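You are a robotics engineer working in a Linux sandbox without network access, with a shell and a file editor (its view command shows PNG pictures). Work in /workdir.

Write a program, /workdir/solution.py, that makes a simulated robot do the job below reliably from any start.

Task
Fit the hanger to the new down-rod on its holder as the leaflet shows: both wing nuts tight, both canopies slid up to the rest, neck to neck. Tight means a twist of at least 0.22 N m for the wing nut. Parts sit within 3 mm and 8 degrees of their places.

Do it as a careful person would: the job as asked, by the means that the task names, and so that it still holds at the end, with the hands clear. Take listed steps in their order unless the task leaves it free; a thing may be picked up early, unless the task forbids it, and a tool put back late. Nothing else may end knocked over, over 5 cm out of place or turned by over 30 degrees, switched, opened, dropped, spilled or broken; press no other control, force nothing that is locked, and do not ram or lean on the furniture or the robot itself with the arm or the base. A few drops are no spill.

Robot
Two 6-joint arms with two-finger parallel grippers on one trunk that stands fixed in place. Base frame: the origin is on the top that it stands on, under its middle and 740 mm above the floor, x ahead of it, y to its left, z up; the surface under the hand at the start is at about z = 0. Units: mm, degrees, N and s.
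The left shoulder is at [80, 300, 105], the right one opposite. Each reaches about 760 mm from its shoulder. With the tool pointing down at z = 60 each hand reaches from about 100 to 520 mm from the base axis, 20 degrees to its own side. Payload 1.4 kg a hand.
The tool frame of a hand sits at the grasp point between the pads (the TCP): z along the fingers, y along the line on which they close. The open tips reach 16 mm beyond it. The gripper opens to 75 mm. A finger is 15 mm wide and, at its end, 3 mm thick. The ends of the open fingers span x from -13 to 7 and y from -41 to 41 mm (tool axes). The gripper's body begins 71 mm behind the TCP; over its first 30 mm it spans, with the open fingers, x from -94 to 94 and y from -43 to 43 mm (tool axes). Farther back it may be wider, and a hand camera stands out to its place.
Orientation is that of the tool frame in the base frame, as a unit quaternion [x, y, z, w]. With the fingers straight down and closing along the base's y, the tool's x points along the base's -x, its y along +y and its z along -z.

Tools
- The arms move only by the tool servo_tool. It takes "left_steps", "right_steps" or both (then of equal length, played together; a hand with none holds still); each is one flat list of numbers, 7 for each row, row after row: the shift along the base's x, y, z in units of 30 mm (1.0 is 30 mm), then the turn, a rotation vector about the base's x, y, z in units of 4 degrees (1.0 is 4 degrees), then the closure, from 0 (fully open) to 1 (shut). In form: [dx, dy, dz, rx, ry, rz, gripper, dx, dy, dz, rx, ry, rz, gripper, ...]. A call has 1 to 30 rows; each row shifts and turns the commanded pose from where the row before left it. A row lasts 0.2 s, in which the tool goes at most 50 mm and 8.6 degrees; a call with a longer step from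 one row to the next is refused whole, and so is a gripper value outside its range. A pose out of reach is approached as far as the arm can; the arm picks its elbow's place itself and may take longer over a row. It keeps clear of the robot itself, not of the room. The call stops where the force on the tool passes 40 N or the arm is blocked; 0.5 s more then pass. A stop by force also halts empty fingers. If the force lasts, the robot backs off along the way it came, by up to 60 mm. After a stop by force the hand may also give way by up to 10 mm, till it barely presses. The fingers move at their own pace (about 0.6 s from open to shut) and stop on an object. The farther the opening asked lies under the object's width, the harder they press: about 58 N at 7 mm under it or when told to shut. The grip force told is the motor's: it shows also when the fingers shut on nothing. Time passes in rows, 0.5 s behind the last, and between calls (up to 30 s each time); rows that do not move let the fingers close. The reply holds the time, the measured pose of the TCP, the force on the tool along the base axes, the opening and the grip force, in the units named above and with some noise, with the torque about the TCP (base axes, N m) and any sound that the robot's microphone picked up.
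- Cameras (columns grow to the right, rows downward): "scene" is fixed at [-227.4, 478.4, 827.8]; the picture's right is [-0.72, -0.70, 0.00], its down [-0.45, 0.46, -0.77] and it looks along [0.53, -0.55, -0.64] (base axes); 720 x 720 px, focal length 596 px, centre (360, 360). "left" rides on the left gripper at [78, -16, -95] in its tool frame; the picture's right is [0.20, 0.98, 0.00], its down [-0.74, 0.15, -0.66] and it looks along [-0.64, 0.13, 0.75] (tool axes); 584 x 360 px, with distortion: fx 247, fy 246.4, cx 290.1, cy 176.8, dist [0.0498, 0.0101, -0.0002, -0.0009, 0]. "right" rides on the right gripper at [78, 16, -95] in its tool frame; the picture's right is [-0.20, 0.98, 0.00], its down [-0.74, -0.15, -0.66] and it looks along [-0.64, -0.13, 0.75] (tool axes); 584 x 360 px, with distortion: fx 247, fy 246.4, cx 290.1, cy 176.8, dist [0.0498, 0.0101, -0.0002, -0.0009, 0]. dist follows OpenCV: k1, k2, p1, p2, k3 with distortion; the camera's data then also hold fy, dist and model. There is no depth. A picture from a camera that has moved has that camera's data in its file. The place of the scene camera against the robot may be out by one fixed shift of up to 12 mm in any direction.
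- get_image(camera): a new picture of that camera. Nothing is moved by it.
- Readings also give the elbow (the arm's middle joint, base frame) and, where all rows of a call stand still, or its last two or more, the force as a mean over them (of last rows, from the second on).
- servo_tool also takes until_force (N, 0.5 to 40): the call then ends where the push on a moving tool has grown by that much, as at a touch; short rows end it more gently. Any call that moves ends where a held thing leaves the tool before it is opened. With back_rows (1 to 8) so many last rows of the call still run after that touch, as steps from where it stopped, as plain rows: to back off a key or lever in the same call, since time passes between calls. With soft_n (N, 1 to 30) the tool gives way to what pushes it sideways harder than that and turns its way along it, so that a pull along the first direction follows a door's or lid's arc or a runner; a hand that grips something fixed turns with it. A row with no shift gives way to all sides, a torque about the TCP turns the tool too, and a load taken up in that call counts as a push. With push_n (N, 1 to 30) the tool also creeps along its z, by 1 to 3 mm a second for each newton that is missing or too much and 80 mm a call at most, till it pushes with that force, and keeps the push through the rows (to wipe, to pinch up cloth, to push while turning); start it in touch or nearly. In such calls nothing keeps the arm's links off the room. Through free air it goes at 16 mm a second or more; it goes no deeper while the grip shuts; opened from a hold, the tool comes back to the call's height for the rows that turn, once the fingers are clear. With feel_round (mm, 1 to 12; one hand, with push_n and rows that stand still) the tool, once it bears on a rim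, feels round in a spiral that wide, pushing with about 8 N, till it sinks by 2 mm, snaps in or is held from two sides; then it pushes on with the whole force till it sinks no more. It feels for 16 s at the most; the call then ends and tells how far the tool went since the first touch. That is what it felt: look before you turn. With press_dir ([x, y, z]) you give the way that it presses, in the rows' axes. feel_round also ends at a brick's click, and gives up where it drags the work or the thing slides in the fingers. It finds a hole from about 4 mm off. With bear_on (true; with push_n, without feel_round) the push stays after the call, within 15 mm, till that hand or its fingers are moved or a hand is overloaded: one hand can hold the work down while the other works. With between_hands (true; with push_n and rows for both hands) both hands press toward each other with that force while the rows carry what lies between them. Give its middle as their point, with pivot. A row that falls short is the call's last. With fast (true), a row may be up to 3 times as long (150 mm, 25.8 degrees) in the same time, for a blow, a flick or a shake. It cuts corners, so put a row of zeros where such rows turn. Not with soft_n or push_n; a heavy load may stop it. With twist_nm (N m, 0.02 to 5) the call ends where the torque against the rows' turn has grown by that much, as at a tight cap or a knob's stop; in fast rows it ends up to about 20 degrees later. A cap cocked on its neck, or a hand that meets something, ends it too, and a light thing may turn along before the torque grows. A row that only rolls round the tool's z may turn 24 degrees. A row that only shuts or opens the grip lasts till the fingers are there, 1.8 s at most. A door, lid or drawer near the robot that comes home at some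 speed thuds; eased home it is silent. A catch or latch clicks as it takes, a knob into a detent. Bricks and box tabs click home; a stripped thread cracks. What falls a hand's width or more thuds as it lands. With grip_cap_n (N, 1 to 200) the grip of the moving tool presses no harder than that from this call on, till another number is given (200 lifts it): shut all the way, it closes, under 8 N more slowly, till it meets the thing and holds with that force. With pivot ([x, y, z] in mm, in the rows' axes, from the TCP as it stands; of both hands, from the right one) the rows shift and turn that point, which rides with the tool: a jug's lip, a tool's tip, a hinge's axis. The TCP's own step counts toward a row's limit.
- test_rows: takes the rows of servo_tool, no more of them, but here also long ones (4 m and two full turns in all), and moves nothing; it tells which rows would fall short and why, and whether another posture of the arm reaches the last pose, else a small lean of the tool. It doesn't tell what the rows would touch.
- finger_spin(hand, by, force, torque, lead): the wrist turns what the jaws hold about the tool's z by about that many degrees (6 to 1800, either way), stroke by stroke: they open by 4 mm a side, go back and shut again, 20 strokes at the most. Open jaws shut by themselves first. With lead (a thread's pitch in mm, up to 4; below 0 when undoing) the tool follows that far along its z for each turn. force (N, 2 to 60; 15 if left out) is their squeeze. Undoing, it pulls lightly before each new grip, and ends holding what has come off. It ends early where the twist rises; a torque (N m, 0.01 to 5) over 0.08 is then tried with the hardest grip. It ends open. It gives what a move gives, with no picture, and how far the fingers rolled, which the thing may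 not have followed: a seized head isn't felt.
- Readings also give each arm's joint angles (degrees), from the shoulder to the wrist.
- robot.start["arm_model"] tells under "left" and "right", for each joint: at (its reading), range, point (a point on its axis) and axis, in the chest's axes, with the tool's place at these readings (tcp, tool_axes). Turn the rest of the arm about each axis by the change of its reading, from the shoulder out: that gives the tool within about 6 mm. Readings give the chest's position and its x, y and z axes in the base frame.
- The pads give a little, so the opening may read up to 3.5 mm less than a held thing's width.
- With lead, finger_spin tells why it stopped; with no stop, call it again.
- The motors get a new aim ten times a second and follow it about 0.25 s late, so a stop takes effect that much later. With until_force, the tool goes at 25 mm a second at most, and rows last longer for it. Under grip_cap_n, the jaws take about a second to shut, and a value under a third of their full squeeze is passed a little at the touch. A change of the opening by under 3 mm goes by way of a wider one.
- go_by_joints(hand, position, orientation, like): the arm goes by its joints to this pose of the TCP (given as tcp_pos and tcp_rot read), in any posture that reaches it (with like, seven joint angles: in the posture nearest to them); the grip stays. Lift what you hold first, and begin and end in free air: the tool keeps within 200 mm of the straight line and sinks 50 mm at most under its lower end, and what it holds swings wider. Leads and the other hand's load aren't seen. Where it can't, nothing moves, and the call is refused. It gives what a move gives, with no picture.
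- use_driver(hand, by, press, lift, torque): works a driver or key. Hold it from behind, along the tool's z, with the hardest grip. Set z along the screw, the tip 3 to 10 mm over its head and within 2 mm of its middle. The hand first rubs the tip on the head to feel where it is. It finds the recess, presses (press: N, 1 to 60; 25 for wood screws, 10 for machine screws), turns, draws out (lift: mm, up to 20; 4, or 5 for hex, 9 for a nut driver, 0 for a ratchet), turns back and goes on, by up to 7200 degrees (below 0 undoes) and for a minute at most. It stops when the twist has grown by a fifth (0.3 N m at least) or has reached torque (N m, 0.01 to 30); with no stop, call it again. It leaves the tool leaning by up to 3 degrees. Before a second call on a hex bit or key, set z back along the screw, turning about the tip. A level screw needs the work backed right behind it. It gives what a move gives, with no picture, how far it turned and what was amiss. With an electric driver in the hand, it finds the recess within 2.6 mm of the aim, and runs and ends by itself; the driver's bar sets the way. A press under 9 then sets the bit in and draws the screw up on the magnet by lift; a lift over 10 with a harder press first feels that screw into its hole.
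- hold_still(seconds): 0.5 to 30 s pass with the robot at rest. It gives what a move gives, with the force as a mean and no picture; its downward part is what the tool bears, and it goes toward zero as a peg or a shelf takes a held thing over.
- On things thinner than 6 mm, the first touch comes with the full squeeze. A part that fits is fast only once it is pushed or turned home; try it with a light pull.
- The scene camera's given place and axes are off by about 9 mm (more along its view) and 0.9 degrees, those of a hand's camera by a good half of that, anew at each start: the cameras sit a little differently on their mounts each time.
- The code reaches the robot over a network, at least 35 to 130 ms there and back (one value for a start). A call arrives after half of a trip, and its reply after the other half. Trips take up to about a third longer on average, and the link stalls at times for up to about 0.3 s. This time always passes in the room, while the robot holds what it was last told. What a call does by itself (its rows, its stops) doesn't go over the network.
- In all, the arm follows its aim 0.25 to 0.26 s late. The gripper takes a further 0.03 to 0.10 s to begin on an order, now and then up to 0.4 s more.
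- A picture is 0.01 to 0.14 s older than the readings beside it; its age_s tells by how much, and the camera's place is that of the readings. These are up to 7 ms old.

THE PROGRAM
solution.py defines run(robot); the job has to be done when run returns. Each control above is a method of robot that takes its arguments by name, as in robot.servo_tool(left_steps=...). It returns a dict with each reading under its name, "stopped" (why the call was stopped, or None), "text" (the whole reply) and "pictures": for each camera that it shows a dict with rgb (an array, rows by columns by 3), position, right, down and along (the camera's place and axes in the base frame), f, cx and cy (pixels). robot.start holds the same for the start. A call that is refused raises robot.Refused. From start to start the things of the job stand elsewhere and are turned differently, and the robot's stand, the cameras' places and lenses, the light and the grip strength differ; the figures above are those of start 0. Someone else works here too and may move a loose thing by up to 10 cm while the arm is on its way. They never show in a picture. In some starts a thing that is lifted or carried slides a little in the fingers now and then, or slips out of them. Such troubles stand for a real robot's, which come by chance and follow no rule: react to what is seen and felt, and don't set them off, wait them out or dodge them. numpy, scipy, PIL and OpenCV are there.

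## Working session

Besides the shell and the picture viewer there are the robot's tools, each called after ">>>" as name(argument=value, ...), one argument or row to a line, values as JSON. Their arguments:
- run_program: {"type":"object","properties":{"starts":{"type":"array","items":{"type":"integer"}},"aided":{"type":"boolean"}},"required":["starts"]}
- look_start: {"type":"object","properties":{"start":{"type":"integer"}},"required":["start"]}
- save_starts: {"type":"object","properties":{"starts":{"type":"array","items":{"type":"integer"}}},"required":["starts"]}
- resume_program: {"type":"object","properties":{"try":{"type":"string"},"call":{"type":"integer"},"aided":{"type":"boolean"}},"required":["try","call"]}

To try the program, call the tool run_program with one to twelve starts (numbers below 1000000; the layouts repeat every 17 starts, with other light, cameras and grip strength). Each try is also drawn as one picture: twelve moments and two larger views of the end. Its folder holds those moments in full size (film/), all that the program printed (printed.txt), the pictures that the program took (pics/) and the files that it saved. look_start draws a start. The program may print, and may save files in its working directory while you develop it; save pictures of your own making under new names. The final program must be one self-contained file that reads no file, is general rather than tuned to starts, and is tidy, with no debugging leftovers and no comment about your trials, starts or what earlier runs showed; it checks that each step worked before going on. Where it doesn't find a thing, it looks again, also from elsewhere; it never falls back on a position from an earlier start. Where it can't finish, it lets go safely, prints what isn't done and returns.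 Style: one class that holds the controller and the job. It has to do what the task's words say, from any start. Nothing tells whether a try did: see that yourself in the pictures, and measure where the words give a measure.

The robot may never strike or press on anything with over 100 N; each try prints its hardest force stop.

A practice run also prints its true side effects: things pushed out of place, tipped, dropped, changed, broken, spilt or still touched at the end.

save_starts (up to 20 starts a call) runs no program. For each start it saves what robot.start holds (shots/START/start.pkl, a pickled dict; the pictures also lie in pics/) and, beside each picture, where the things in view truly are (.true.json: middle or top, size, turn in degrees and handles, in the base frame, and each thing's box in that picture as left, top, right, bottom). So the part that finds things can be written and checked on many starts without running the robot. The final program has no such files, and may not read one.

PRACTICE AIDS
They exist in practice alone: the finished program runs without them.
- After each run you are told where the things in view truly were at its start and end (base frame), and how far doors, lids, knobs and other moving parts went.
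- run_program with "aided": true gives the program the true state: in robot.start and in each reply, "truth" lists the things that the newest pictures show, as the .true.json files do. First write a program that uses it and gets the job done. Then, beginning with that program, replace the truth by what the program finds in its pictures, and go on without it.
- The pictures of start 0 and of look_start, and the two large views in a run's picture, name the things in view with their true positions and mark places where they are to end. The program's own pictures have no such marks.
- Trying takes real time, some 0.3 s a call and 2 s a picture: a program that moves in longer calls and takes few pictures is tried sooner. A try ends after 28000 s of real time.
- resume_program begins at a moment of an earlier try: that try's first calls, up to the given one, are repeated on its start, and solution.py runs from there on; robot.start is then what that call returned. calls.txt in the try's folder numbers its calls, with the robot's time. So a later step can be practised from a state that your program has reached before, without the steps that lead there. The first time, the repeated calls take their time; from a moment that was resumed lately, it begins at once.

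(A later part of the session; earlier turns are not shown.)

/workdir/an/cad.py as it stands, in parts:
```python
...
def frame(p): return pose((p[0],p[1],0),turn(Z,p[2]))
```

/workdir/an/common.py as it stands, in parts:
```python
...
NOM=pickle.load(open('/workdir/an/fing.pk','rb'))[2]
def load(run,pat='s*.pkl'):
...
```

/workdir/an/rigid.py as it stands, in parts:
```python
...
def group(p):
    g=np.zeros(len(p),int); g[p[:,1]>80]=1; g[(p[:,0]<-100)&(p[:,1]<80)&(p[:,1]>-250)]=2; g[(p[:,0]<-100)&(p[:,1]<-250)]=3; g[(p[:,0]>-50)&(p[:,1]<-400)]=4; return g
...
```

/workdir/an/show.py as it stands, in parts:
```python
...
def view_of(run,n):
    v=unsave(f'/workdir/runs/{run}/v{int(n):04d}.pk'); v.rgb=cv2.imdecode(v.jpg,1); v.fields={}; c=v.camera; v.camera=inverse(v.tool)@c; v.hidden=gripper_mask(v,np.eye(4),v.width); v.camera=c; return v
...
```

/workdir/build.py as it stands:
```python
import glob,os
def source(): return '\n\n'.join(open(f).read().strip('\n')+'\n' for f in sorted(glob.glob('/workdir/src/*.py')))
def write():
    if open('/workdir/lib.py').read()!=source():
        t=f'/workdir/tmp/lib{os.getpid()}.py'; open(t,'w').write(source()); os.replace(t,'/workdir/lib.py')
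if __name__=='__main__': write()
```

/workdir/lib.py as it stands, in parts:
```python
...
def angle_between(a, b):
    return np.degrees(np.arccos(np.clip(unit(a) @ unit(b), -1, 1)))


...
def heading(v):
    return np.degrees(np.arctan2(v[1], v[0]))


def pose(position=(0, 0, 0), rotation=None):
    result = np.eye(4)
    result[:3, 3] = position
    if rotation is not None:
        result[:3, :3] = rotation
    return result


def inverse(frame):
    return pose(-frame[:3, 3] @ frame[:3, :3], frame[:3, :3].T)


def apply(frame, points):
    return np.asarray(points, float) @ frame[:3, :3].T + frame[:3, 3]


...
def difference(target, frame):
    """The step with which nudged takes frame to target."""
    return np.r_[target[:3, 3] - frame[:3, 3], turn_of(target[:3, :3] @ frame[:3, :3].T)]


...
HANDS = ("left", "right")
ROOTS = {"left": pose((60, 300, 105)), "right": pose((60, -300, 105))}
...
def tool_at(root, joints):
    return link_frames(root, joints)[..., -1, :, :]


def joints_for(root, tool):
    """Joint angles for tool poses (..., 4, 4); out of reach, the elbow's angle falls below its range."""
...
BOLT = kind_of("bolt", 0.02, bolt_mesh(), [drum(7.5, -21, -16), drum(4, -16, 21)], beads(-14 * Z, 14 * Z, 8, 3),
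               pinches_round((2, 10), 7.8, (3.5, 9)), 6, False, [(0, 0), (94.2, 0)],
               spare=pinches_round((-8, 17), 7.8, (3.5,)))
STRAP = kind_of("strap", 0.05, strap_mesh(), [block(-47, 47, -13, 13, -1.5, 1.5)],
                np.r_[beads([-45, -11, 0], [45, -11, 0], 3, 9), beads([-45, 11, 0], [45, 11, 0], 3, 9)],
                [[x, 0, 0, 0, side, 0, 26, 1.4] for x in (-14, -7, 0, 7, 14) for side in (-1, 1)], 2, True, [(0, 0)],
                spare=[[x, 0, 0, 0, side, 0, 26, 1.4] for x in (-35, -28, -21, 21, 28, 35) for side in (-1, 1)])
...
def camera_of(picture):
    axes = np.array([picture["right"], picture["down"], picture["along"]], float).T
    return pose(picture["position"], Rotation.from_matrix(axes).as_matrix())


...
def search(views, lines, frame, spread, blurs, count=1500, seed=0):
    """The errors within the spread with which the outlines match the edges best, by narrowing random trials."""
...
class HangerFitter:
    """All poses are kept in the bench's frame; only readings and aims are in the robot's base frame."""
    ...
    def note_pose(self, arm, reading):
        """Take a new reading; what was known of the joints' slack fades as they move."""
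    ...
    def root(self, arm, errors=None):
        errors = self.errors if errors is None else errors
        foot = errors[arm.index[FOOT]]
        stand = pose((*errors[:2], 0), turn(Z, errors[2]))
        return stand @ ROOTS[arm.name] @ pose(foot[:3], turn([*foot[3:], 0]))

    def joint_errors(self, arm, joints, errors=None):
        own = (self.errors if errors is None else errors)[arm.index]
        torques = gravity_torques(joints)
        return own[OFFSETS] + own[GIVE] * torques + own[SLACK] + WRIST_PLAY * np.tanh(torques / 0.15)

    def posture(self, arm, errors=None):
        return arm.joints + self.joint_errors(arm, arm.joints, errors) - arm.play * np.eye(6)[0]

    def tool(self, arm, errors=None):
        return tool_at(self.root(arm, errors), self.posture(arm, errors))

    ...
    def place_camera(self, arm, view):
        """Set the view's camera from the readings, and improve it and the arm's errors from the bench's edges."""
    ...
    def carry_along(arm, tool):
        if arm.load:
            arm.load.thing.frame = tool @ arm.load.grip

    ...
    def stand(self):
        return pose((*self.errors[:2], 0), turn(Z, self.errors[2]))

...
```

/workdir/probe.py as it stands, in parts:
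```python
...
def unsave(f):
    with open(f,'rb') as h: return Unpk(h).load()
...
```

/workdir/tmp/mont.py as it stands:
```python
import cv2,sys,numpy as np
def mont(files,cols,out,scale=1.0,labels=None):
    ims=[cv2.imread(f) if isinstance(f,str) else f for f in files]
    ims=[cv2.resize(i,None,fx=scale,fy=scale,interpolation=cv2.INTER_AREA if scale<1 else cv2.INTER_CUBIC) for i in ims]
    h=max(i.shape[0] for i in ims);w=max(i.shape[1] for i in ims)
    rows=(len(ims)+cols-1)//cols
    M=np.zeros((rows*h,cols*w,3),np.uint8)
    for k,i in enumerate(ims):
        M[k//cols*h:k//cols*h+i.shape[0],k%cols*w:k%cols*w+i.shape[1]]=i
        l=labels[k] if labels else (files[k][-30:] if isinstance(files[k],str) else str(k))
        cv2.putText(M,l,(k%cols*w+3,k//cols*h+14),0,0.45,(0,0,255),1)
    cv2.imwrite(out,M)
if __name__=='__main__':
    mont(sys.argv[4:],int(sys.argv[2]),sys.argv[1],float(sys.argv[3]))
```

```bash
cd /workdir/an && cat > holes.py <<'E'
from common import *
from probe import unsave
run,a,b=sys.argv[1],int(sys.argv[2]),int(sys.argv[3])
for f in sorted(glob.glob(f'/workdir/runs/{run}/v*.pk')):
    n=int(f[-7:-3])
    if a<=n<=b:
        v=unsave(f)
        if not v.load: continue
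        t=v.load.thing; B=sorted([q for q in v.things if q.kind is BOLT and q.frame[2,3]>50],key=lambda q:-q.frame[1,3]); tops=np.array([apply(q.frame,21*Z) for q in B])
        if t.kind is STRAP:
            H=apply(t.frame,[[32,0,0],[-32,0,0]]); H=H[np.argsort(-H[:,1])]-[0,0,1.5]; print(n,(H-tops).ravel(),'tilt',round(angle_between(v.tool[:3,2],-Z)),v.tool[:3,2],'J1',round(heading(v.links[v.hand][1][:3,0]),2))
        else: print(n,t.frame[:3,3],t.frame[:3,2],v.tool[:3,2])
E
python holes.py 021_start348 160 236
```

```text
161 [ 0.12 -1.77 20.68 -0.12 -1.75 21.41] tilt 15 [ 0.01 -0.26 -0.97] J1 -2.31
163 [-1.58 -1.44  2.82 -1.54 -1.43  3.07] tilt 15 [ 0.01 -0.25 -0.97] J1 -2.4
166 [-1.91 -0.94 13.63 -1.91 -0.92 14.4 ] tilt 15 [ 0.01 -0.26 -0.97] J1 -2.25
168 [-3.1  -0.93  2.41 -3.09 -0.92  2.5 ] tilt 14 [ 0.01 -0.25 -0.97] J1 -2.42
171 [-2.   -1.48 13.08 -2.14 -1.47 13.96] tilt 15 [ 0.01 -0.26 -0.97] J1 -2.32
173 [-2.52  0.16  4.4  -2.57  0.17  4.47] tilt 14 [ 0.01 -0.25 -0.97] J1 -2.3
176 [-1.67  0.79 13.54 -1.53  0.8  14.39] tilt 15 [ 0.01 -0.25 -0.97] J1 -2.07
178 [-1.62 -1.59  5.49 -1.79 -1.58  5.51] tilt 14 [ 0.01 -0.25 -0.97] J1 -2.58
181 [-0.95 -2.83 14.12 -1.06 -2.82 14.57] tilt 15 [ 0.01 -0.25 -0.97] J1 -2.67
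183 [-0.29 -1.44  5.48 -0.29 -1.44  5.68] tilt 14 [ 0.01 -0.25 -0.97] J1 -2.53
187 [ 0.36 -0.14 33.63  0.49 -0.13 33.37] tilt 15 [ 0.01 -0.25 -0.97] J1 -2.19
189 [-1.32 -0.11 10.71 -1.17 -0.11 11.3 ] tilt 15 [ 0.01 -0.25 -0.97] J1 -2.22
191 [-2.42 -0.53  3.4  -2.37 -0.52  3.75] tilt 14 [ 0.   -0.25 -0.97] J1 -2.37
194 [-2.23 -0.76 14.78 -2.33 -0.75 15.1 ] tilt 14 [ 0.01 -0.25 -0.97] J1 -2.42
196 [-1.49 -0.77  5.87 -1.57 -0.76  6.18] tilt 14 [ 0.01 -0.25 -0.97] J1 -2.43
199 [-1.62 -0.47 13.73 -1.66 -0.46 14.3 ] tilt 14 [ 0.01 -0.25 -0.97] J1 -2.38
201 [-3.42  0.58  2.32 -3.36  0.59  2.55] tilt 14 [ 0.01 -0.24 -0.97] J1 -2.38
204 [-2.06  2.14 13.09 -2.2   2.14 13.  ] tilt 14 [ 0.01 -0.24 -0.97] J1 -2.22
206 [-2.54 -3.27  1.94 -2.95 -3.26  2.07] tilt 14 [ 0.01 -0.24 -0.97] J1 -2.93
209 [-1.1  -2.87 14.41 -1.17 -2.86 14.99] tilt 14 [ 0.01 -0.25 -0.97] J1 -2.8
211 [-0.55  0.76  4.36 -0.63  0.76  4.07] tilt 14 [ 0.02 -0.24 -0.97] J1 -2.51
215 [-1.86  0.16 33.39 -2.    0.17 33.81] tilt 14 [ 0.01 -0.25 -0.97] J1 -2.33
217 [-1.69  0.13 13.19 -1.87  0.14 13.65] tilt 14 [ 0.01 -0.25 -0.97] J1 -2.35
219 [-2.64 -0.95  2.65 -2.82 -0.94  2.6 ] tilt 14 [ 0.01 -0.24 -0.97] J1 -2.69
222 [-2.78 -1.84 12.41 -2.94 -1.84 12.68] tilt 14 [ 0.01 -0.25 -0.97] J1 -2.69
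224 [-3.44 -0.55  4.13 -3.54 -0.54  4.5 ] tilt 14 [ 0.01 -0.24 -0.97] J1 -2.52
227 [-3.01  0.29 13.03 -3.04  0.3  13.1 ] tilt 14 [ 0.01 -0.24 -0.97] J1 -2.5
229 [-0.26 -1.86  5.47 -0.33 -1.85  5.54] tilt 14 [ 0.02 -0.24 -0.97] J1 -2.82
232 [-0.63 -1.46 13.16 -0.57 -1.45 13.63] tilt 14 [ 0.01 -0.24 -0.97] J1 -2.63
234 [-1.2  -0.49  4.5  -1.04 -0.48  4.78] tilt 14 [ 0.01 -0.24 -0.97] J1 -2.57
```

```bash
cd /workdir/an && cat > dd.py <<'E'
from common import *
from probe import unsave
import ast
def readings(run):
    R={}
    for blk in open(f'/workdir/runs/{run}/texts.txt').read().split('\n#'):
        n=int(blk.lstrip('#').split()[0]); R[n]={}
        for h in HANDS:
            g=lambda k:np.array(ast.literal_eval(re.search(f'{h}_{k}: (.*)',blk).group(1)))
            try: R[n][h]=Record(T=pose(g('tcp_pos'),Rotation.from_quat(g('tcp_rot')).as_matrix()),F=g('contact_force'),M=g('torque'),q=np.delete(g('joint angles'),2),w=g('gripper_width'))
            except AttributeError: pass
    return R
if __name__=='__main__':
  run,a,b=sys.argv[1],int(sys.argv[2]),int(sys.argv[3]); R=readings(run); first=None
  for n in range(a,b+1):
    f=f'/workdir/runs/{run}/v{n:04d}.pk'
    if os.path.exists(f) and n-1 in R:
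        v=unsave(f); T=R[n-1][v.hand].T; d=difference(v.tool,v.stand@T); first=d if first is None else first
        print(n,v.tool[:3,3],d-first,joints_for(ROOTS[v.hand],T),R[n-1][v.hand].F)
E
python dd.py 021_start348 160 212
```

```text
161 [ -0.17 -17.38 114.96] [0. 0. 0. 0. 0. 0.] [ -2.16  27.98  76.11  74.13  15.86 -94.7 ] [-6.1 -0.8 -2.7]
163 [ -1.7  -17.11  97.  ] [-0.1   0.12 -0.17  0.05  0.07  0.08] [ -2.17  28.04  80.01  70.48  15.7  -94.91] [-4.5  0.  -1.5]
166 [ -2.14 -16.58 107.73] [-0.15  0.1  -0.63  0.11  0.11  0.02] [ -1.97  27.54  78.31  72.47  15.94 -94.83] [ 5.1  0.  -0.8]
168 [ -3.32 -16.59  96.56] [-0.06  0.34 -0.8   0.15  0.17  0.13] [ -2.11  27.56  80.65  70.26  15.62 -94.86] [5.  1.  1.8]
171 [ -2.29 -17.09 107.29] [-0.62 -1.23 -1.07  0.15  0.25 -0.05] [ -1.77  27.37  78.58  72.16  16.02 -94.66] [ 0.3  0.  -3.2]
173 [ -2.79 -15.56  98.67] [-0.51 -1.42 -0.69  0.08  0.32 -0.11] [ -1.71  27.38  80.42  70.43  15.46 -94.73] [ 2.2 -1.2  0.7]
176 [ -1.89 -14.8  107.83] [ 0.17  0.54 -0.23  0.11  0.2   0.27] [ -1.73  27.37  78.57  72.28  15.78 -94.6 ] [-5.   0.7 -2.7]
178 [ -1.99 -17.23  99.72] [-0.    1.38 -0.24  0.14  0.16  0.28] [ -2.3   27.53  80.05  70.53  15.44 -94.93] [0.9 0.  0.4]
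181 [ -1.27 -18.47 108.29] [ 0.21  1.44 -0.47  0.18  0.27  0.27] [ -2.36  27.44  78.29  72.27  15.68 -95.1 ] [-6.3  1.  -2.8]
183 [ -0.61 -17.22  99.7 ] [-0.36 -0.51 -0.26  0.22  0.28  0.03] [ -1.91  27.81  79.69  70.64  15.6  -95.02] [ 0.  -0.6  1.9]
187 [  0.14 -15.73 127.24] [-0.13  0.3  -0.22  0.25  0.18  0.14] [ -1.65  28.    73.28  77.08  15.95 -94.82] [-7.4 -1.2 -2.2]
189 [ -1.47 -15.77 104.95] [-0.26  0.94 -0.71  0.27  0.28  0.32] [ -1.71  27.71  78.66  71.99  15.95 -94.72] [ 3.7 -0.2  1.8]
191 [ -2.56 -16.12  97.66] [ 0.28  2.32 -0.71  0.22  0.32  0.43] [ -2.03  27.69  80.26  70.6   15.72 -94.85] [2.5 1.2 0.7]
194 [ -2.54 -16.47 108.98] [-0.22  0.63 -0.89  0.32  0.27  0.13] [ -1.78  27.09  78.58  72.35  15.77 -94.84] [-1.  -0.5 -1.8]
196 [ -1.83 -16.46 100.19] [-0.28  0.84 -0.28  0.21  0.33  0.17] [ -1.84  27.39  80.21  70.41  15.61 -94.89] [-0.3  0.2  1.6]
199 [ -1.85 -16.14 107.96] [-0.18  0.76 -0.3   0.19  0.24  0.2 ] [ -1.75  27.57  78.16  72.63  15.62 -94.84] [-5.8  0.3 -2.5]
201 [ -3.58 -15.23  96.38] [-0.12  0.78 -0.68  0.16  0.29  0.27] [ -1.73  27.48  80.74  70.34  15.3  -94.79] [ 5.3 -0.3  1.2]
204 [ -2.34 -13.6  107.2 ] [-0.01  2.09 -0.56  0.22  0.21  0.4 ] [ -1.72  27.49  78.22  72.72  15.13 -94.54] [-7.  -0.4 -1.6]
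206 [ -2.93 -19.01  96.12] [ 0.35  3.38 -0.75  0.32  0.36  0.57] [ -2.53  27.38  80.99  69.71  15.43 -95.  ] [-1.6 -0.4 -0.5]
209 [ -1.39 -18.69 108.49] [ 0.21  1.24 -0.87  0.25  0.39  0.24] [ -2.12  27.22  78.41  72.21  15.5  -95.28] [-2.6 -0.7 -2.6]
211 [ -0.92 -15.09  98.52] [ 0.25  1.95 -0.35  0.16  0.29  0.34] [ -1.91  27.49  80.18  70.29  14.86 -94.96] [0.3 0.1 2.1]
```

```bash
cd /workdir/an && sed -n 30,227p ../src/a_geometry.py
```

```text
def turn_of(matrix):
    """Rotation vector in degrees."""
    return np.degrees(Rotation.from_matrix(matrix[..., :3, :3]).as_rotvec())


def turn_onto(a, b):
    """The least rotation that takes direction a to direction b."""
    axis = np.cross(a, b)
    sine = np.linalg.norm(axis)
    if sine < 1e-9:
        return np.eye(3) if np.dot(a, b) > 0 else turn(unit(np.cross(a, [0.3, 0.5, 0.8])), 180)
    return turn(axis / sine, np.degrees(np.arctan2(sine, np.dot(a, b))))


def angle_between(a, b):
    return np.degrees(np.arccos(np.clip(unit(a) @ unit(b), -1, 1)))


def wrap(angle, period=360.0):
    return (angle + period / 2) % period - period / 2


def heading(v):
    return np.degrees(np.arctan2(v[1], v[0]))


def pose(position=(0, 0, 0), rotation=None):
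    result = np.eye(4)
    result[:3, 3] = position
    if rotation is not None:
        result[:3, :3] = rotation
    return result


def inverse(frame):
    return pose(-frame[:3, 3] @ frame[:3, :3], frame[:3, :3].T)


def apply(frame, points):
    return np.asarray(points, float) @ frame[:3, :3].T + frame[:3, 3]


def shifted(frame, shift):
    return pose(frame[:3, 3] + shift, frame[:3, :3])


def turned(frame, rotation, about=None):
    about = frame[:3, 3] if about is None else about
    return pose(about + rotation @ (frame[:3, 3] - about), rotation @ frame[:3, :3])


def nudged(frame, step):
    """Shift by step[:3] and turn about the frame's origin by step[3:], both in the outer axes."""
    return pose(frame[:3, 3] + step[:3], turn(step[3:]) @ frame[:3, :3])


def difference(target, frame):
    """The step with which nudged takes frame to target."""
    return np.r_[target[:3, 3] - frame[:3, 3], turn_of(target[:3, :3] @ frame[:3, :3].T)]


# --------------------------------------------------------------------------
# The arms: base, shoulder, elbow, wrist pitch, wrist yaw and roll
# --------------------------------------------------------------------------

HANDS = ("left", "right")
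ROOTS = {"left": pose((60, 300, 105)), "right": pose((60, -300, 105))}
JOINT_AXES = np.array([Z, Y, Y, Y, X, Z])
JOINT_SPINS = np.cross(np.eye(3), JOINT_AXES[:, None])
JOINT_STEPS = np.array([[0, 0, 0], [20, 0, 0], [0, 0, 264], [-60, 0, 245], [0, 0, 73.6], [0, 0, 0]], float)
WRIST_TO_TOOL = np.array([44.0, 0.0, 166.7])
JOINT_LOW = np.array([-148.0, -88.0, 30.0, -88.0, -88.0, -118.0])
JOINT_HIGH = np.array([148.0, 118.0, 175.0, 88.0, 88.0, 118.0])
LINK_MASSES = ((1, 1.4, (0, 0, 130)), (2, 1.0, (-55, 0, 125)), (3, 0.45, (-20, 0, 60)),
               (4, 0.4, (0, 0, 35)), (5, 0.7, (10, 0, 80)))
DOWN = np.diag([-1.0, 1.0, -1.0])


def link_frames(root, joints):
    """For postures (..., 6): the frames (..., 7, 4, 4) of the six links and, last, of the tool."""
    angles = np.radians(joints)[..., None, None]
    links = np.tile(np.eye(4), np.shape(joints) + (1, 1))
    links[..., :3, :3] += np.sin(angles) * JOINT_SPINS + (1 - np.cos(angles)) * (JOINT_SPINS @ JOINT_SPINS)
    links[..., :3, 3] = JOINT_STEPS
    frames = [root]
    for joint in range(6):
        frames.append(frames[-1] @ links[..., joint, :, :])
    return np.stack(frames[1:] + [frames[-1] @ pose(WRIST_TO_TOOL)], -3)


def tool_at(root, joints):
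    return link_frames(root, joints)[..., -1, :, :]


def joints_for(root, tool):
    """Joint angles for tool poses (..., 4, 4); out of reach, the elbow's angle falls below its range."""
    tool = inverse(root) @ tool
    axes = tool[..., :3, :3]
    wrist = tool[..., :3, 3] - axes @ WRIST_TO_TOOL
    base = np.arctan2(wrist[..., 1], wrist[..., 0])
    cos, sin = np.cos(base)[..., None], np.sin(base)[..., None]
    ahead = cos * axes[..., 0, :] + sin * axes[..., 1, :]
    aside = cos * axes[..., 1, :] - sin * axes[..., 0, :]
    pitch = np.arctan2(ahead[..., 2], axes[..., 2, 2]) % (2 * np.pi)
    yaw = -np.arcsin(np.clip(aside[..., 2], -1, 1))
    roll = np.arctan2(aside[..., 0], aside[..., 1])
    link = JOINT_STEPS[4, 2]
    reach = np.hypot(wrist[..., 0], wrist[..., 1]) - JOINT_STEPS[1, 0] - link * np.sin(pitch)
    height = wrist[..., 2] - link * np.cos(pitch)
    upper, fore = JOINT_STEPS[2, 2], np.linalg.norm(JOINT_STEPS[3])
    cosine = (reach ** 2 + height ** 2 - upper ** 2 - fore ** 2) / (2 * upper * fore)
    bend = np.arccos(np.clip(cosine, -1, 1))
    shoulder = np.arctan2(reach, height) - np.arctan2(fore * np.sin(bend), upper + fore * np.cos(bend))
    elbow = bend + np.arctan2(-JOINT_STEPS[3, 0], JOINT_STEPS[3, 2])
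    return np.degrees(np.stack([base, shoulder, elbow, pitch - shoulder - elbow, yaw, roll], -1))


def joint_margin(joints):
    return np.minimum(joints - JOINT_LOW, JOINT_HIGH - joints).min(-1)


def gravity_torques(joints, masses=LINK_MASSES):
    frames = link_frames(np.eye(4), joints)
    axes = np.einsum("...ijk,ik->...ij", frames[..., :6, :3, :3], JOINT_AXES)
    torques = np.zeros(np.shape(joints))
    for link, mass, middle in masses:
        levers = (frames[..., link, :3, :] @ np.r_[middle, 1])[..., None, :] - frames[..., :6, :3, 3]
        torques[..., :link + 1] += mass * 9.81e-3 * np.cross(levers, axes)[..., :link + 1, 2]
    return torques


# --------------------------------------------------------------------------
# Meshes of convex quadrilaterals
# --------------------------------------------------------------------------

MAT, WOOD, STEEL, BRASS, RUBBER, BROWN, HAND, OTHER = range(8)


def loft(rings, material):
    """The surface through closed rings that run anticlockwise, from the bottom outwards and up."""
    rings = np.asarray(rings, float)
    ahead = np.roll(rings, -1, 1)
    quads = np.stack([rings[:-1], ahead[:-1], ahead[1:], rings[1:]], 2)
    normals = unit(np.cross(quads[..., 2, :] - quads[..., 0, :], quads[..., 3, :] - quads[..., 1, :]))
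    ends = np.concatenate([np.stack([rings[1:-1], ahead[1:-1]], 2), np.stack([rings[:-1], rings[1:]], 2)])
    sides = np.concatenate([np.stack([normals[:-1], normals[1:]], 2),
                            np.stack([np.roll(normals, 1, 1), normals], 2)])
    ends, sides = ends.reshape(-1, 2, 3), sides.reshape(-1, 2, 3)
    bent = (sides[:, 0] * sides[:, 1]).sum(1) < 0.9999
    quads, normals = quads.reshape(-1, 4, 3), normals.reshape(-1, 3)
    return Record(quads=quads, normals=normals, materials=np.full(len(quads), material),
                  edges=ends[bent], sides=sides[bent])


def joined(*meshes):
    return Record(**{name: np.concatenate([vars(mesh)[name] for mesh in meshes]) for name in vars(meshes[0])})


def placed(mesh, frame):
    axes = frame[:3, :3].T
    return Record(quads=apply(frame, mesh.quads), normals=mesh.normals @ axes, materials=mesh.materials,
                  edges=apply(frame, mesh.edges), sides=mesh.sides @ axes)


def ring(outline, z):
    return np.c_[outline, np.full(len(outline), z)]


def circle(radius, count, start=0.0):
    angles = np.radians(start + np.arange(count) * 360.0 / count)
    return radius * np.c_[np.cos(angles), np.sin(angles)]


def lathe(profile, material, count=24, start=0.0):
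    """The body of revolution about z of a profile of (radius, z) pairs."""
    return loft([ring(circle(radius, count, start), z) for radius, z in profile], material)


def tube(outer, inner, low, high, material, count=24):
    profile = [(inner, low), (outer, low), (outer, high), (inner, high), (inner, low), (outer, low)]
    return lathe(profile, material, count)


def prism(bottom, top, material):
    """The convex body between two quadrilaterals."""
    bottom, top = np.asarray(bottom, float), np.asarray(top, float)
    mesh = loft([bottom * 0 + bottom.mean(0), bottom, top, top * 0 + top.mean(0)], material)
    keep = [0, 4, 5, 6, 7, 8]
    mesh.quads, mesh.normals, mesh.materials = mesh.quads[keep], mesh.normals[keep], mesh.materials[keep]
    mesh.quads[0], mesh.quads[-1] = bottom[::-1], top
    return mesh


def box(x0, x1, y0, y1, z0, z1, material=WOOD):
    outline = np.array([[x0, y0], [x1, y0], [x1, y1], [x0, y1]])
    return prism(ring(outline, z0), ring(outline, z1), material)
```

```bash
cd /workdir/an && cat > t30.py <<'E'
from common import *
from probe import *
from show import view_of
s=HangerFitter.__new__(HangerFitter); s.__dict__.update(unsave('/workdir/runs/021_start348/ck0236.pk')); s.say=print
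a=s.arms['left']; print(a.joints, s.errors[a.index].round(2), a.play); print(np.sqrt(np.diag(s.doubt))[a.index])
print(s.tool(a)[:3,3], a.reading[:3,3], a.expected[:3,3], a.aim[:3,3]); print((s.tool(a)@a.load.grip)[:3,3])
P=joints_for(s.root(a),s.tool(a)); print(P-s.posture(a), difference(tool_at(s.root(a),P),s.tool(a)))
w=P-s.joint_errors(a,P); w=P-s.joint_errors(a,w); print(w-a.joints)
print(s.root(a)); print([b.frame[:3,3] for b in s.bolts],[b.frame[:3,2] for b in s.bolts])
E
python t30.py
```

```text
[ -1.88  27.27  78.59  72.32  15.28 -94.98] [ 0.01 -1.26  0.07  0.59 -0.89  2.6   0.    0.06  0.11  0.14  0.32 -0.01 -0.07  0.03 -0.05 -0.03 -0.06 -0.14 -0.54  1.66 -0.34  0.23 -0.06] 0.12
[0.63 0.17 0.24 0.15 0.08 0.06 0.   0.01 0.04 0.07 0.08 0.1  0.08 0.06 0.07 0.08 0.08 0.09 6.64 2.11 0.66 0.07 0.1 ]
[ -0.86 -16.   107.46] [460.9 200.6 107.8] [461.21 200.8  107.35] [460.4  201.54 110.76]
[ -0.7  -32.22  91.37]
[-0.  0.  0. -0.  0.  0.] [-0. -0. -0. -0.  0. -0.]
[-0.12 -0.    0.    0.   -0.   -0.  ]
[[   1.      0.01   -0.   -393.31]
 [  -0.01    1.     -0.     85.63]
 [   0.      0.      1.    104.66]
 [   0.      0.      0.      1.  ]]
[array([-0.1 , -0.03, 55.51]), array([ -0.03, -64.06,  55.51])] [array([-0., -0.,  1.]), array([-0.,  0.,  1.])]
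```

```bash
cd /workdir/an && cat >> t30.py <<'E'
from dd import readings
R=readings('021_start348')
for n in (232,234):
    v=view_of('021_start348',n); s.note_pose(a,R[n-1]['left'].T); old=v.tool.copy(); t0=s.tool(a); s.carry_along(a,t0); s.place_camera(a,v)
    print(n,'logged',old[:3,3],'before',t0[:3,3],'view',v.tool[:3,3],'after',s.tool(a)[:3,3],v.found.errors,v.found.share)
E
python t30.py | tail -2; sed -n 1,325p ../src/c_vision.py
```

```text
232 logged [ -0.91 -17.23 107.4 ] before [  0.56 -16.25 107.54] view [ -0.47 -17.55 106.82] after [ -0.37 -17.43 106.92] [ 2.17  1.26  1.23  1.09  0.01 -0.4 ] 0.8593102496695555
234 logged [ -1.46 -16.28  98.73] before [ -0.54 -16.83  98.33] view [ -1.09 -16.63  98.04] after [ -0.97 -16.66  98.07] [ 0.98 -0.8   0.74 -0.11 -0.29 -0.58] 0.8765153471545974
# --------------------------------------------------------------------------
# Pictures and the edges of meshes in them
# --------------------------------------------------------------------------


def lens_of(picture):
    return Record(focal=np.array([picture["f"], picture.get("fy", picture["f"])], float),
                  centre=np.array([picture["cx"], picture["cy"]], float),
                  warp=np.array(picture.get("dist", np.zeros(5)), float), size=picture["rgb"].shape[1::-1])


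def camera_of(picture):
    axes = np.array([picture["right"], picture["down"], picture["along"]], float).T
    return pose(picture["position"], Rotation.from_matrix(axes).as_matrix())


def to_pixels(lens, local):
    """Pixels of points given in the camera's frame."""
    flat = local[..., :2] / np.maximum(local[..., 2:], 1.0)
    k1, k2, p1, p2, k3 = lens.warp
    x, y = flat[..., 0], flat[..., 1]
    square = np.minimum(x * x + y * y, 4.0)
    scale = 1 + square * (k1 + square * (k2 + square * k3))
    warped = np.stack([x * scale + 2 * p1 * x * y + p2 * (square + 2 * x * x),
                       y * scale + 2 * p2 * x * y + p1 * (square + 2 * y * y)], -1)
    return warped * lens.focal + lens.centre - 0.5


def project(view, points):
    return to_pixels(view.lens, (np.asarray(points, float) - view.camera[:3, 3]) @ view.camera[:3, :3])


def rays_of(lens, pixels):
    """Directions (x, y, 1) in the camera's frame."""
    matrix = np.array([[lens.focal[0], 0, lens.centre[0] - 0.5], [0, lens.focal[1], lens.centre[1] - 0.5], Z])
    pixels = np.asarray(pixels, float)
    flat = cv2.undistortPointsIter(pixels.reshape(-1, 1, 2), matrix, lens.warp, None, None, (1, 12, 0))
    return np.c_[flat.reshape(-1, 2), np.ones(len(flat))].reshape(pixels.shape[:-1] + (3,))


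def in_frame(lens, pixels, border=3):
    return ((pixels >= border) & (pixels < np.array(lens.size) - 1 - border)).all(-1)


def sample(image, pixels, method=cv2.INTER_LINEAR):
    """The image's values at pixels (rows, columns, 2)."""
    pixels = pixels.astype(np.float32)
    return cv2.remap(image, pixels[..., 0], pixels[..., 1], method, borderMode=cv2.BORDER_REPLICATE)


def cast(scene, rays):
    """For rays (x, y, 1) from the origin of the scene's frame: the depth of the first face and its index."""
    facing = np.einsum("ij,ij->i", scene.normals, scene.quads[:, 0])
    flat = scene.quads[..., :2] / np.maximum(scene.quads[..., 2:], 1e-3)
    low, high = rays[:, :2].min(0), rays[:, :2].max(0)
    faces = np.flatnonzero((facing < 0) & (scene.quads[..., 2].max(1) > 0)
                           & (flat.max(1) >= low).all(1) & (flat.min(1) <= high).all(1))
    depth, first = np.full(len(rays), np.inf), np.full(len(rays), -1)
    if len(faces):
        quads, directions = scene.quads[faces], rays.astype(np.float32)
        walls = unit(np.cross(np.roll(quads, -1, 1), quads)).astype(np.float32)
        inside = directions @ walls[:, 0].T >= -1e-6
        for corner in range(1, 4):
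            inside &= directions @ walls[:, corner].T >= -1e-6
        ray, face = np.nonzero(inside)
        face = faces[face]
        along = facing[face] / np.minimum(np.einsum("ij,ij->i", scene.normals[face], rays[ray]), -1e-9)
        order = np.argsort(-along)
        depth[ray[order]], first[ray[order]] = along[order], face[order]
    return depth, first


def outline(view, mesh, frame, around=None, spacing=3.0, border=3):
    """Visible points on the mesh's edges, each with its normal in the picture and what lies on either side."""
    to_camera = inverse(view.camera)
    body = placed(mesh, to_camera @ frame)
    front = np.einsum("ijk,ik->ij", body.sides, body.edges[:, 0]) < 0
    crease = np.einsum("ij,ij->i", body.sides[:, 0], body.sides[:, 1]) < 0.82
    edges = np.flatnonzero(((front[:, 0] != front[:, 1]) | (crease & front.all(1)))
                           & (body.edges[..., 2].min(1) > 15))
    ends = to_pixels(view.lens, body.edges[edges])
    counts = np.minimum(np.linalg.norm(ends[:, 1] - ends[:, 0], axis=1), 600) / spacing
    counts = np.diff(np.floor(np.r_[0, np.cumsum(counts)] + 0.5)).astype(int)
    edge = np.repeat(edges, counts)
    share = (np.arange(len(edge)) - np.repeat(np.cumsum(counts) - counts, counts) + 0.5) / np.repeat(counts, counts)
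    step = body.edges[edge, 1] - body.edges[edge, 0]
    local = body.edges[edge, 0] + share[:, None] * step
    pixels = to_pixels(view.lens, local)
    keep = np.flatnonzero(in_frame(view.lens, pixels, border))
    if view.hidden is not None and len(keep) and border > 0:
        keep = keep[sample(view.hidden, pixels[None, keep], cv2.INTER_NEAREST)[0] == 0]
    if not len(keep):
        return None
    edge, share, step, local, pixels = edge[keep], share[keep], step[keep], local[keep], pixels[keep]
    tangent = unit(to_pixels(view.lens, local + 0.05 * unit(step)) - pixels)
    normals = np.c_[tangent[:, 1], -tangent[:, 0]]
    scene = body if around is None else joined(body, placed(around, to_camera))
    rays = local / local[:, 2:]
    aside = np.c_[normals / view.lens.focal, np.zeros(len(rays))]
    depth, face = (a.reshape(3, -1) for a in cast(scene, np.concatenate([rays, rays - aside, rays + aside])))
    materials = np.r_[scene.materials, MAT][face[1:]]
    facing = np.r_[scene.normals, [to_camera[:3, 2]]][face[1:]]
    with np.errstate(invalid="ignore"):
        jump = ~(np.abs(depth[1] - depth[2]) < 5)
    folded = (facing[0] * facing[1]).sum(1) < 0.85
    seen = (depth[0] > local[:, 2] - 0.6) & (face[1:].max(0) >= 0) & ((materials[0] != materials[1]) | folded | jump)
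    if not seen.any():
        return None
    points = mesh.edges[edge, 0] + share[:, None] * (mesh.edges[edge, 1] - mesh.edges[edge, 0])
    return Record(points=points[seen], pixels=pixels[seen], normals=normals[seen], materials=materials.T[seen],
                  edge=edge[seen], share=share[seen], weight=elbow_room(pixels[seen], normals[seen], spacing))


def elbow_room(pixels, normals, spacing):
    """A weight for each point of an outline: low where another edge runs too close beside it to be told apart."""
    a, b = cKDTree(pixels).query_pairs(2.5 + spacing / 2, output_type="ndarray").T
    apart = np.abs(((pixels[a] - pixels[b]) * normals[a]).sum(1))
    crowded = (np.abs((normals[a] * normals[b]).sum(1)) > 0.97) & (apart > 0.6) & (apart < 2.8)
    weight = np.ones(len(pixels))
    weight[np.r_[a[crowded], b[crowded]]] = 0.15
    return weight


def profiles(view, line, reach):
    """The colours across the outline in steps of half a pixel, and those steps."""
    steps = np.arange(-2 * reach - 4, 2 * reach + 4.5) / 2
    across = line.pixels[:, None] + steps[:, None] * line.normals[:, None]
    along = (line.normals @ [[0, 1], [-1, 0]])[:, None]
    colours = sum(sample(view.rgb, across + k * along, cv2.INTER_CUBIC).astype(np.float32) for k in (-0.8, 0, 0.8))
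    return cv2.GaussianBlur(colours / 3, (5, 1), 1.0), steps


REDNESS = np.array([0, 1, 0, 1, 0, 1, 0, 0])


def find_edges(view, line, reach):
    """For each point of the outline: how far along its normal the picture's edge lies, and how clear it is."""
    colours, steps = profiles(view, line, reach)
    slope = colours[:, 2:] - colours[:, :-2]
    red, green, blue = slope.transpose(2, 0, 1)
    strength = np.sqrt((red + green + blue) ** 2 / 9 + 2 * (red - green) ** 2 + (green - blue) ** 2)
    expected = REDNESS[line.materials[:, 1]] - REDNESS[line.materials[:, 0]]
    expected = expected * (line.materials.min(1) == MAT)
    warmth = (colours[..., 0] - colours[..., 1]) / (colours.mean(2) + 20)
    change = expected[:, None] * (warmth[:, 8:] - warmth[:, :-8])
    likely = np.where(expected[:, None] != 0, np.clip(change / 0.12, 0.02, 1), 1.0)
    before, middle, after = strength[:, 2:-4], strength[:, 3:-3], strength[:, 4:-2]
    clarity = middle / (colours.mean(2)[:, 4:-4] * 0.04 + 3)
    score = np.where((middle >= before) & (middle > after), clarity / (1 + clarity / 4), 0) * likely
    best = (score * np.exp(-0.5 * (steps[4:-4] / (0.7 * reach)) ** 2)).argmax(1)
    rows = np.arange(len(best))
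    a, b, c = before[rows, best], middle[rows, best], after[rows, best]
    offsets = steps[4:-4][best] + 0.25 * np.clip((c - a) / np.maximum(2 * b - a - c, 1e-6), -1, 1)
    return offsets, np.clip((score[rows, best] - 0.5) / 1.5, 0, 1)


def edge_jacobian(view, line, points, pivot):
    """How the outline moves along its normals as its points shift (mm) and turn (degrees) about the pivot."""
    pixels = project(view, points)
    slope = np.stack([((project(view, points + 0.1 * axis) - pixels) * line.normals).sum(1) / 0.1
                      for axis in np.eye(3)], 1)
    return np.c_[slope, np.radians(np.cross(points - pivot, slope))]


def edge_field(view, blur):
    """The direction of the picture's edges as a doubled angle, of length 1 on a clear edge, spread by blur pixels."""
    if blur not in view.fields:
        if 0 not in view.fields:
            colours = cv2.GaussianBlur(view.rgb.astype(np.float32), (0, 0), 0.8)
            floor = (colours.mean(2) * 0.025 + 1.5) ** 2
            mixed = cv2.transform(colours, np.array([[1 / 3, 1 / 3, 1 / 3], [1.4, -1.4, 0], [0, 1, -1]]))
            dx, dy = (cv2.Sobel(mixed, -1, k, 1 - k, scale=1 / 8) for k in (1, 0))
            xx, xy, yy = (dx * dx).sum(2), (dx * dy).sum(2), (dy * dy).sum(2)
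            peak = cv2.dilate(xx + yy, np.ones((3, 3)))
            view.fields[0] = np.dstack([xx - yy, 2 * xy]) / (peak + floor)[..., None]
            if view.hidden is not None:
                view.fields[0][view.hidden > 0] = 0
        if blur:
            view.fields[blur] = cv2.GaussianBlur(view.fields[0], (0, 0), blur) * np.hypot(1, blur)
    return view.fields[blur]


def edge_scores(view, points, normals, blur):
    """How well edges run through the points (trials, count, 3) across these normals, for each point."""
    pixels = project(view, points)
    field = sample(edge_field(view, blur), pixels)
    doubled = np.stack([normals[..., 0] ** 2 - normals[..., 1] ** 2, 2 * normals[..., 0] * normals[..., 1]], -1)
    return np.minimum((field * doubled).sum(-1), 1) * in_frame(view.lens, pixels, 1)


def lattice(*axes):
    return np.stack(np.meshgrid(*axes, indexing="ij"), -1).reshape(-1, len(axes))


def subset(line, keep):
    return Record(**{name: values[keep] for name, values in vars(line).items()})


# --------------------------------------------------------------------------
# Fitting poses. A spread is a matrix (6, n) that takes n unit errors to a step of the pose.
# --------------------------------------------------------------------------


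def spread_of(*sizes):
    return np.diag(np.array(sizes, float))


def trial_scores(views, lines, frame, steps, blur):
    """The number of outline points that lie on edges, for each step away from the frame."""
    rotations = Rotation.from_rotvec(np.radians(steps[:, 3:])).as_matrix() @ frame[:3, :3]
    scores = np.zeros(len(steps))
    for view, line in zip(views, lines):
        if line is not None:
            points = line.points.astype(np.float32) @ rotations.transpose(0, 2, 1).astype(np.float32)
            scores += edge_scores(view, points + (frame[:3, 3] + steps[:, :3])[:, None], line.normals, blur).sum(1)
    return scores


def search(views, lines, frame, spread, blurs, count=1500, seed=0):
    """The errors within the spread with which the outlines match the edges best, by narrowing random trials."""
    chance = np.random.default_rng(seed)
    basis = np.linalg.svd(spread, full_matrices=False)[2]
    trials = chance.normal(0, 1.2, (2 * count, len(basis)))
    for stage, blur in enumerate(blurs):
        scores = trial_scores(views, lines, frame, trials @ basis @ spread.T, blur)
        scores *= 1 - 0.004 * (trials ** 2).sum(1)
        best = trials[np.argsort(-scores)[:count // (25 * (stage + 1))]]
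        pairs = best[chance.integers(len(best), size=(3, count))]
        trials = np.r_[best, pairs[0] + 0.25 * (pairs[1] - pairs[2])
                       + chance.normal(0, 0.12 / (stage + 1), pairs[0].shape)]
    return best[0] @ basis


def fit(views, mesh, frame, spread, reaches=(4, 2, 2), around=None, errors=None, spacing=3.0, keep=None, drift=0.0):
    """Bring the mesh's outline onto the edges in the views, near the frame within the spread.

    Each view's camera may stand off its given place by about drift.
    """
    own = spread.shape[1]
    errors = np.r_[np.zeros(own) if errors is None else errors, np.zeros(3 * len(views))]
    firmness, support, total = np.eye(len(errors)), 0.0, 0
    for reach in reaches:
        current, found = nudged(frame, spread @ errors[:own]), []
        for k, view in enumerate(views):
            drifts = drift * np.eye(3, len(errors), own + 3 * k)
            view = Record(**{**vars(view), "camera": shifted(view.camera, -drifts @ errors)})
            line = outline(view, mesh[k] if isinstance(mesh, list) else mesh, current, around, spacing)
            if line is not None and keep is not None:
                line = subset(line, keep(line)) if keep(line).any() else None
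            if line is not None:
                slopes = edge_jacobian(view, line, apply(current, line.points), current[:3, 3])
                slopes = slopes @ spread @ np.eye(own, len(errors)) + slopes[:, :3] @ drifts
                found.append((slopes, *find_edges(view, line, reach), line.weight))
        if not found:
            break
        slopes, offsets, clarity, room = (np.concatenate(column) for column in zip(*found))
        step = np.zeros(len(errors))
        for tolerance in np.maximum(reach * np.array([0.7, 0.5, 0.35, 0.25, 0.25]), 0.7):
            weights = room * clarity / (1 + ((offsets - slopes @ step) / tolerance) ** 2) ** 2 * spacing / 3
            firmness = np.eye(len(errors)) + (slopes.T * weights) @ slopes
            step = np.linalg.solve(firmness, slopes.T @ (weights * offsets) - errors)
        errors = errors + step
        support, total = (room * clarity * (np.abs(offsets - slopes @ step) < 0.9)).sum(), room.sum()
    errors, doubt = errors[:own], np.linalg.inv(firmness)[:own, :own]
    return Record(frame=nudged(frame, spread @ errors), errors=errors, doubt=doubt, support=support, total=total,
                  share=support / max(total, 1), spread=spread @ np.linalg.cholesky(doubt))


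def widened(spread, *more):
    """The spread of the sum of independent errors, with six columns at most."""
    axes, sizes, _ = np.linalg.svd(np.hstack([spread, *more]), full_matrices=False)
    return (axes * sizes)[:, sizes > 1e-3]


def root_of(doubt):
    """The spread that has this covariance."""
    return np.linalg.cholesky(doubt + 1e-6 * np.eye(6))


def seen_from(frame, spread):
    """A spread given in the frame's axes, in the outer axes."""
    return np.r_[frame[:3, :3] @ spread[:3], frame[:3, :3] @ spread[3:]]


def locate(views, kind, frame, spread, around, drift=0.0):
    """Fit a part in the views; where its pose is too loosely known for that, search first."""
    loose = np.linalg.norm(spread[:3], 2) + np.radians(np.linalg.norm(spread[3:], 2)) * min(kind.radius, 50) / 2
    loose *= views[0].lens.focal[0] / np.linalg.norm(frame[:3, 3] - views[0].camera[:3, 3])
    errors = None
    if loose > 2.5:
        lines = [outline(view, kind.mesh, frame, around, spacing=2 + kind.radius / 20) for view in views]
        blurs = (4, 2, 1, 1) if loose > 12 else (2, 1, 1)
        errors = search(views, lines, frame, spread, blurs, int(np.clip(60 * loose, 300, 1200)))
    return fit(views, kind.mesh, frame, spread, (3, 2, 2), around, errors, 2 + kind.radius / 60, drift=drift)


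def fit_bench(view, mesh, frame, spread, around):
    """Fit the bench in a hand's view; the more loosely its pose is known, the wider the search that goes before."""
    line, fits = outline(view, mesh, frame, spacing=8, border=-30), []
    loose = 0 if line is None else np.median(np.linalg.norm(
        edge_jacobian(view, line, apply(frame, line.points), frame[:3, 3]) @ spread, axis=1))
    for seed in range(4 if loose > 5 else 1):
        blurs, reaches = ((8, 6, 4, 3, 2), (8, 6, 4, 3, 2, 2)) if loose > 5 else ((3, 2, 1), (4, 2))
        errors = search([view], [line], frame, spread, blurs, int(min(250 * loose, 1500)), seed) if loose > 1.2 else None
        fits.append(fit([view], mesh, frame, spread, reaches, around, errors, spacing=4))
        fits[-1].loose = loose
        if fits[-1].share > 0.72:
            break
    return max(fits, key=lambda found: found.support * found.share)


def find_bench(view):
    """Where the bench stands in the frame of this distant view's camera pose."""
    best = (-np.inf, None)
    for y in np.arange(-500, 501, 125):
        for yaw in (-8, -4, 0, 4, 8):
            frame = pose((450, y, 0), turn(Z, yaw))
            line = outline(view, BENCH_MESH, frame, spacing=6, border=-100)
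            if line is not None:
                steps = lattice(np.arange(-100, 101, 6), np.arange(-63, 64, 6), *[[0]] * 4)
                scores = trial_scores([view], [line], frame, steps, 2)
                best = max(best, (scores.max(), shifted(frame, steps[scores.argmax(), :3])), key=lambda pair: pair[0])
    spread = spread_of(6, 6, 8, 0.6, 0.6, 1.2)
    errors = search([view], [outline(view, BENCH_MESH, best[1], spacing=5)], best[1], spread, (2, 1, 1), 600)
    return fit([view], BENCH_MESH, best[1], spread, (3, 2, 2), errors=errors)
```

```bash
cd /workdir/an && ls ../runs/021_start348/pics | head -8; ls ../runs/021_start348/pics | wc -l; head -5 ../runs/021_start348/calls.txt | cut -c1-200; cat ../runs/021_start348/pics/$(ls ../runs/021_start348/pics | grep json | sed -n 60p); cat > t31.py <<'E'
from common import *
from probe import *
for st in (340,341,344,348,351,353):
    f=sorted(glob.glob(f'/workdir/runs/021_start{st}/ck*'))[0]; d=unsave(f)
    print(st,[difference(d['arms'][h].given_mount,NOM[h]) for h in HANDS])
E
python t31.py
```

```text
000_left.json
000_left.png
000_right.json
000_right.png
000_scene.json
000_scene.png
001_scene.json
001_scene.png
778
1 0.2 s get_image
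2 9.8 s servo_tool
3 10.0 s get_image
4 10.1 s get_image
5 11.6 s servo_tool
{"position": [253.1, -0.8, 209.6], "right": [0.9737, 0.1749, -0.146], "down": [0.2278, -0.7536, 0.6166], "along": [-0.0021, -0.6336, -0.7736], "f": 247.0, "cx": 290.1, "cy": 176.8, "fy": 246.4, "dist": [0.0498, 0.0101, -0.0002, -0.0009, 0], "model": "radial", "age_s": 0.098}340 [array([ 1.35, -0.39,  0.42,  0.07,  0.02,  0.  ]), array([-0.33, -1.88, -0.14, -0.13,  0.14,  0.02])]
341 [array([ 0.39, -1.45,  0.08, -0.01,  0.01, -0.09]), array([-0.98, -0.34, -0.39,  0.03,  0.05, -0.05])]
344 [array([-0.8 ,  0.31,  0.09, -0.08,  0.05, -0.11]), array([-2.46,  0.05,  2.92,  0.06,  0.03, -0.18])]
348 [array([ 1.15, -1.09,  0.26,  0.05, -0.05,  0.01]), array([-0.44, -1.52, -0.29, -0.03,  0.01,  0.11])]
351 [array([ 1.53, -0.75, -0.04,  0.1 , -0.01, -0.05]), array([-5.57, -2.98,  6.24, -0.01, -0.02, -0.02])]
353 [array([ 0.65, -1.32, -0.24,  0.02,  0.15,  0.01]), array([-1.02, -1.27, -0.13,  0.05,  0.17, -0.07])]
```

```bash
cd /workdir/an && cat > t31.py <<'E'
from common import *
from probe import *
from dd import readings
for st in (340,344,348,351):
    run=f'021_start{st}'; R=readings(run); calls=[l.split() for l in open(f'/workdir/runs/{run}/calls.txt')]
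    gi=[int(c[0]) for c in calls if 'get_image' in c]; fs=sorted(glob.glob(f'/workdir/runs/{run}/pics/*.json')); fs=[f for f in fs if not f.split('/')[-1].startswith('000')]
    d=unsave(sorted(glob.glob(f'/workdir/runs/{run}/ck*'))[0]); D={h:[] for h in HANDS}
    for n,f in zip(gi,fs):
        h=f.split('_')[-1][:-5]
        if h in HANDS and n-1 in R and h in R[n-1]: D[h].append(difference(inverse(R[n-1][h].T)@camera_of(json.load(open(f))),NOM[h]))
    for h in HANDS: print(st,h,len(gi),len(fs),len(D[h]),np.median(D[h],0),np.percentile(np.abs(D[h]-np.median(D[h],0)),90,0),'start',difference(d['arms'][h].given_mount,NOM[h]))
E
python t31.py; cat ../runs/021_start351/pics/000_right.json; head -40 ../runs/021_start351/texts.txt | cut -c1-120
```

```text
340 left 352 352 108 [ 144.62 -332.52   -0.3     2.14    0.14    0.05] [199.45 332.33 122.2   42.8   60.47 161.39] start [ 1.35 -0.39  0.42  0.07  0.02  0.  ]
340 right 352 352 239 [ 20.51  -0.94   6.37 -17.04   0.1  -24.91] [326.33 367.53 172.38  62.37  67.08 159.68] start [-0.33 -1.88 -0.14 -0.13  0.14  0.02]
344 left 302 302 257 [ 0.16 -0.74  0.07  2.46  5.33 -0.18] [270.84 314.37 142.46  37.02  41.57 141.27] start [-0.8   0.31  0.09 -0.08  0.05 -0.11]
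344 right 302 302 40 [216.34 249.22   2.51 -32.98   3.97  -0.1 ] [253.15 250.45 129.89  96.58  43.74 159.45] start [-2.46  0.05  2.92  0.06  0.03 -0.18]
348 left 386 386 355 [-21.91  24.36   0.27   0.67  -0.03  14.69] [205.64 225.53 108.75  34.92  49.47 160.96] start [ 1.15 -1.09  0.26  0.05 -0.05  0.01]
348 right 386 386 25 [-0.42  0.14 -0.05 -0.1  -0.03 -0.04] [196.52 364.64 106.19  50.08  37.17 153.48] start [-0.44 -1.52 -0.29 -0.03  0.01  0.11]
351 left 458 458 220 [ 234.69 -327.91  -54.83    0.66    7.11    0.07] [331.74 379.35 106.19  44.25  54.27 141.06] start [ 1.53 -0.75 -0.04  0.1  -0.01 -0.05]
351 right 458 458 233 [ -5.13 284.04  93.81  -3.19  27.33  24.38] [225.34 357.46 172.64  49.25  44.51 168.47] start [-5.57 -2.98  6.24 -0.01 -0.02 -0.02]
{"position": [327.1, -283.4, 218.6], "right": [0.2104, 0.9776, 0.008], "down": [0.7313, -0.1628, 0.6624], "along": [0.6488, -0.1335, -0.7491], "f": 247.0, "cx": 290.1, "cy": 176.8, "fy": 246.4, "dist": [0.0498, 0.0101, -0.0002, -0.0009, 0], "model": "radial", "age_s": 0.12}#2 servo_tool {'left_steps': 3, 'right_steps': 3}
time_s: 11.8
left_tcp_pos: [400.0, 296.1, 130.0]
left_tcp_rot: [-0.003, 1.0, -0.004, 0.004]
left_contact_force: [-0.2, -0.3, -0.2]
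left_mean force: [-0.07, -0.16, -0.08]
left_torque: [-0.03, 0.0, -0.01]
left_gripper_width: 75.3
left_gripper_force: 0.0
left_joint angles: [0.3, 24.9, 0.0, 72.9, 81.7, 89.5, 0.7]
left_elbow: [190.8, 298.1, 345.0]
right_tcp_pos: [400.0, -297.1, 130.8]
right_tcp_rot: [0.004, 1.0, 0.003, 0.004]
right_contact_force: [-0.4, -0.7, -0.8]
right_mean force: [-0.45, 0.39, 0.01]
right_torque: [0.01, -0.01, -0.02]
right_gripper_width: 75.1
right_gripper_force: 0.0
right_joint angles: [0.2, 24.8, 0.0, 72.8, 81.8, 89.6, 0.6]
right_elbow: [189.7, -301.4, 345.7]
left joints allow a turn about the tool's z of: [120.0, -120.0]
right joints allow a turn about the tool's z of: [120.0, -120.0]
chest position: [0.3, 0.1, 105.1]
chest axes: [[1.0, 0.0, 0.0], [0.0, 1.0, 0.0], [0.0, 0.0, 1.0]]
#5 servo_tool {'left_steps': 3, 'right_steps': 3}
time_s: 13.4
left_tcp_pos: [400.1, 296.0, 130.0]
left_tcp_rot: [-0.003, 1.0, -0.004, 0.004]
left_contact_force: [-0.5, -0.5, 0.0]
left_mean force: [-0.11, -0.47, 0.15]
left_torque: [-0.01, 0.05, 0.0]
left_gripper_width: 37.9
left_gripper_force: 0.0
left_joint angles: [0.4, 24.9, 0.0, 72.9, 81.7, 89.5, 0.7]
left_elbow: [190.8, 298.1, 345.0]
right_tcp_pos: [400.0, -297.1, 130.8]
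right_tcp_rot: [0.004, 1.0, 0.003, 0.004]
right_contact_force: [-0.5, 0.4, -0.4]
right_mean force: [-0.36, 0.28, -0.16]
right_torque: [0.01, 0.0, 0.01]
```

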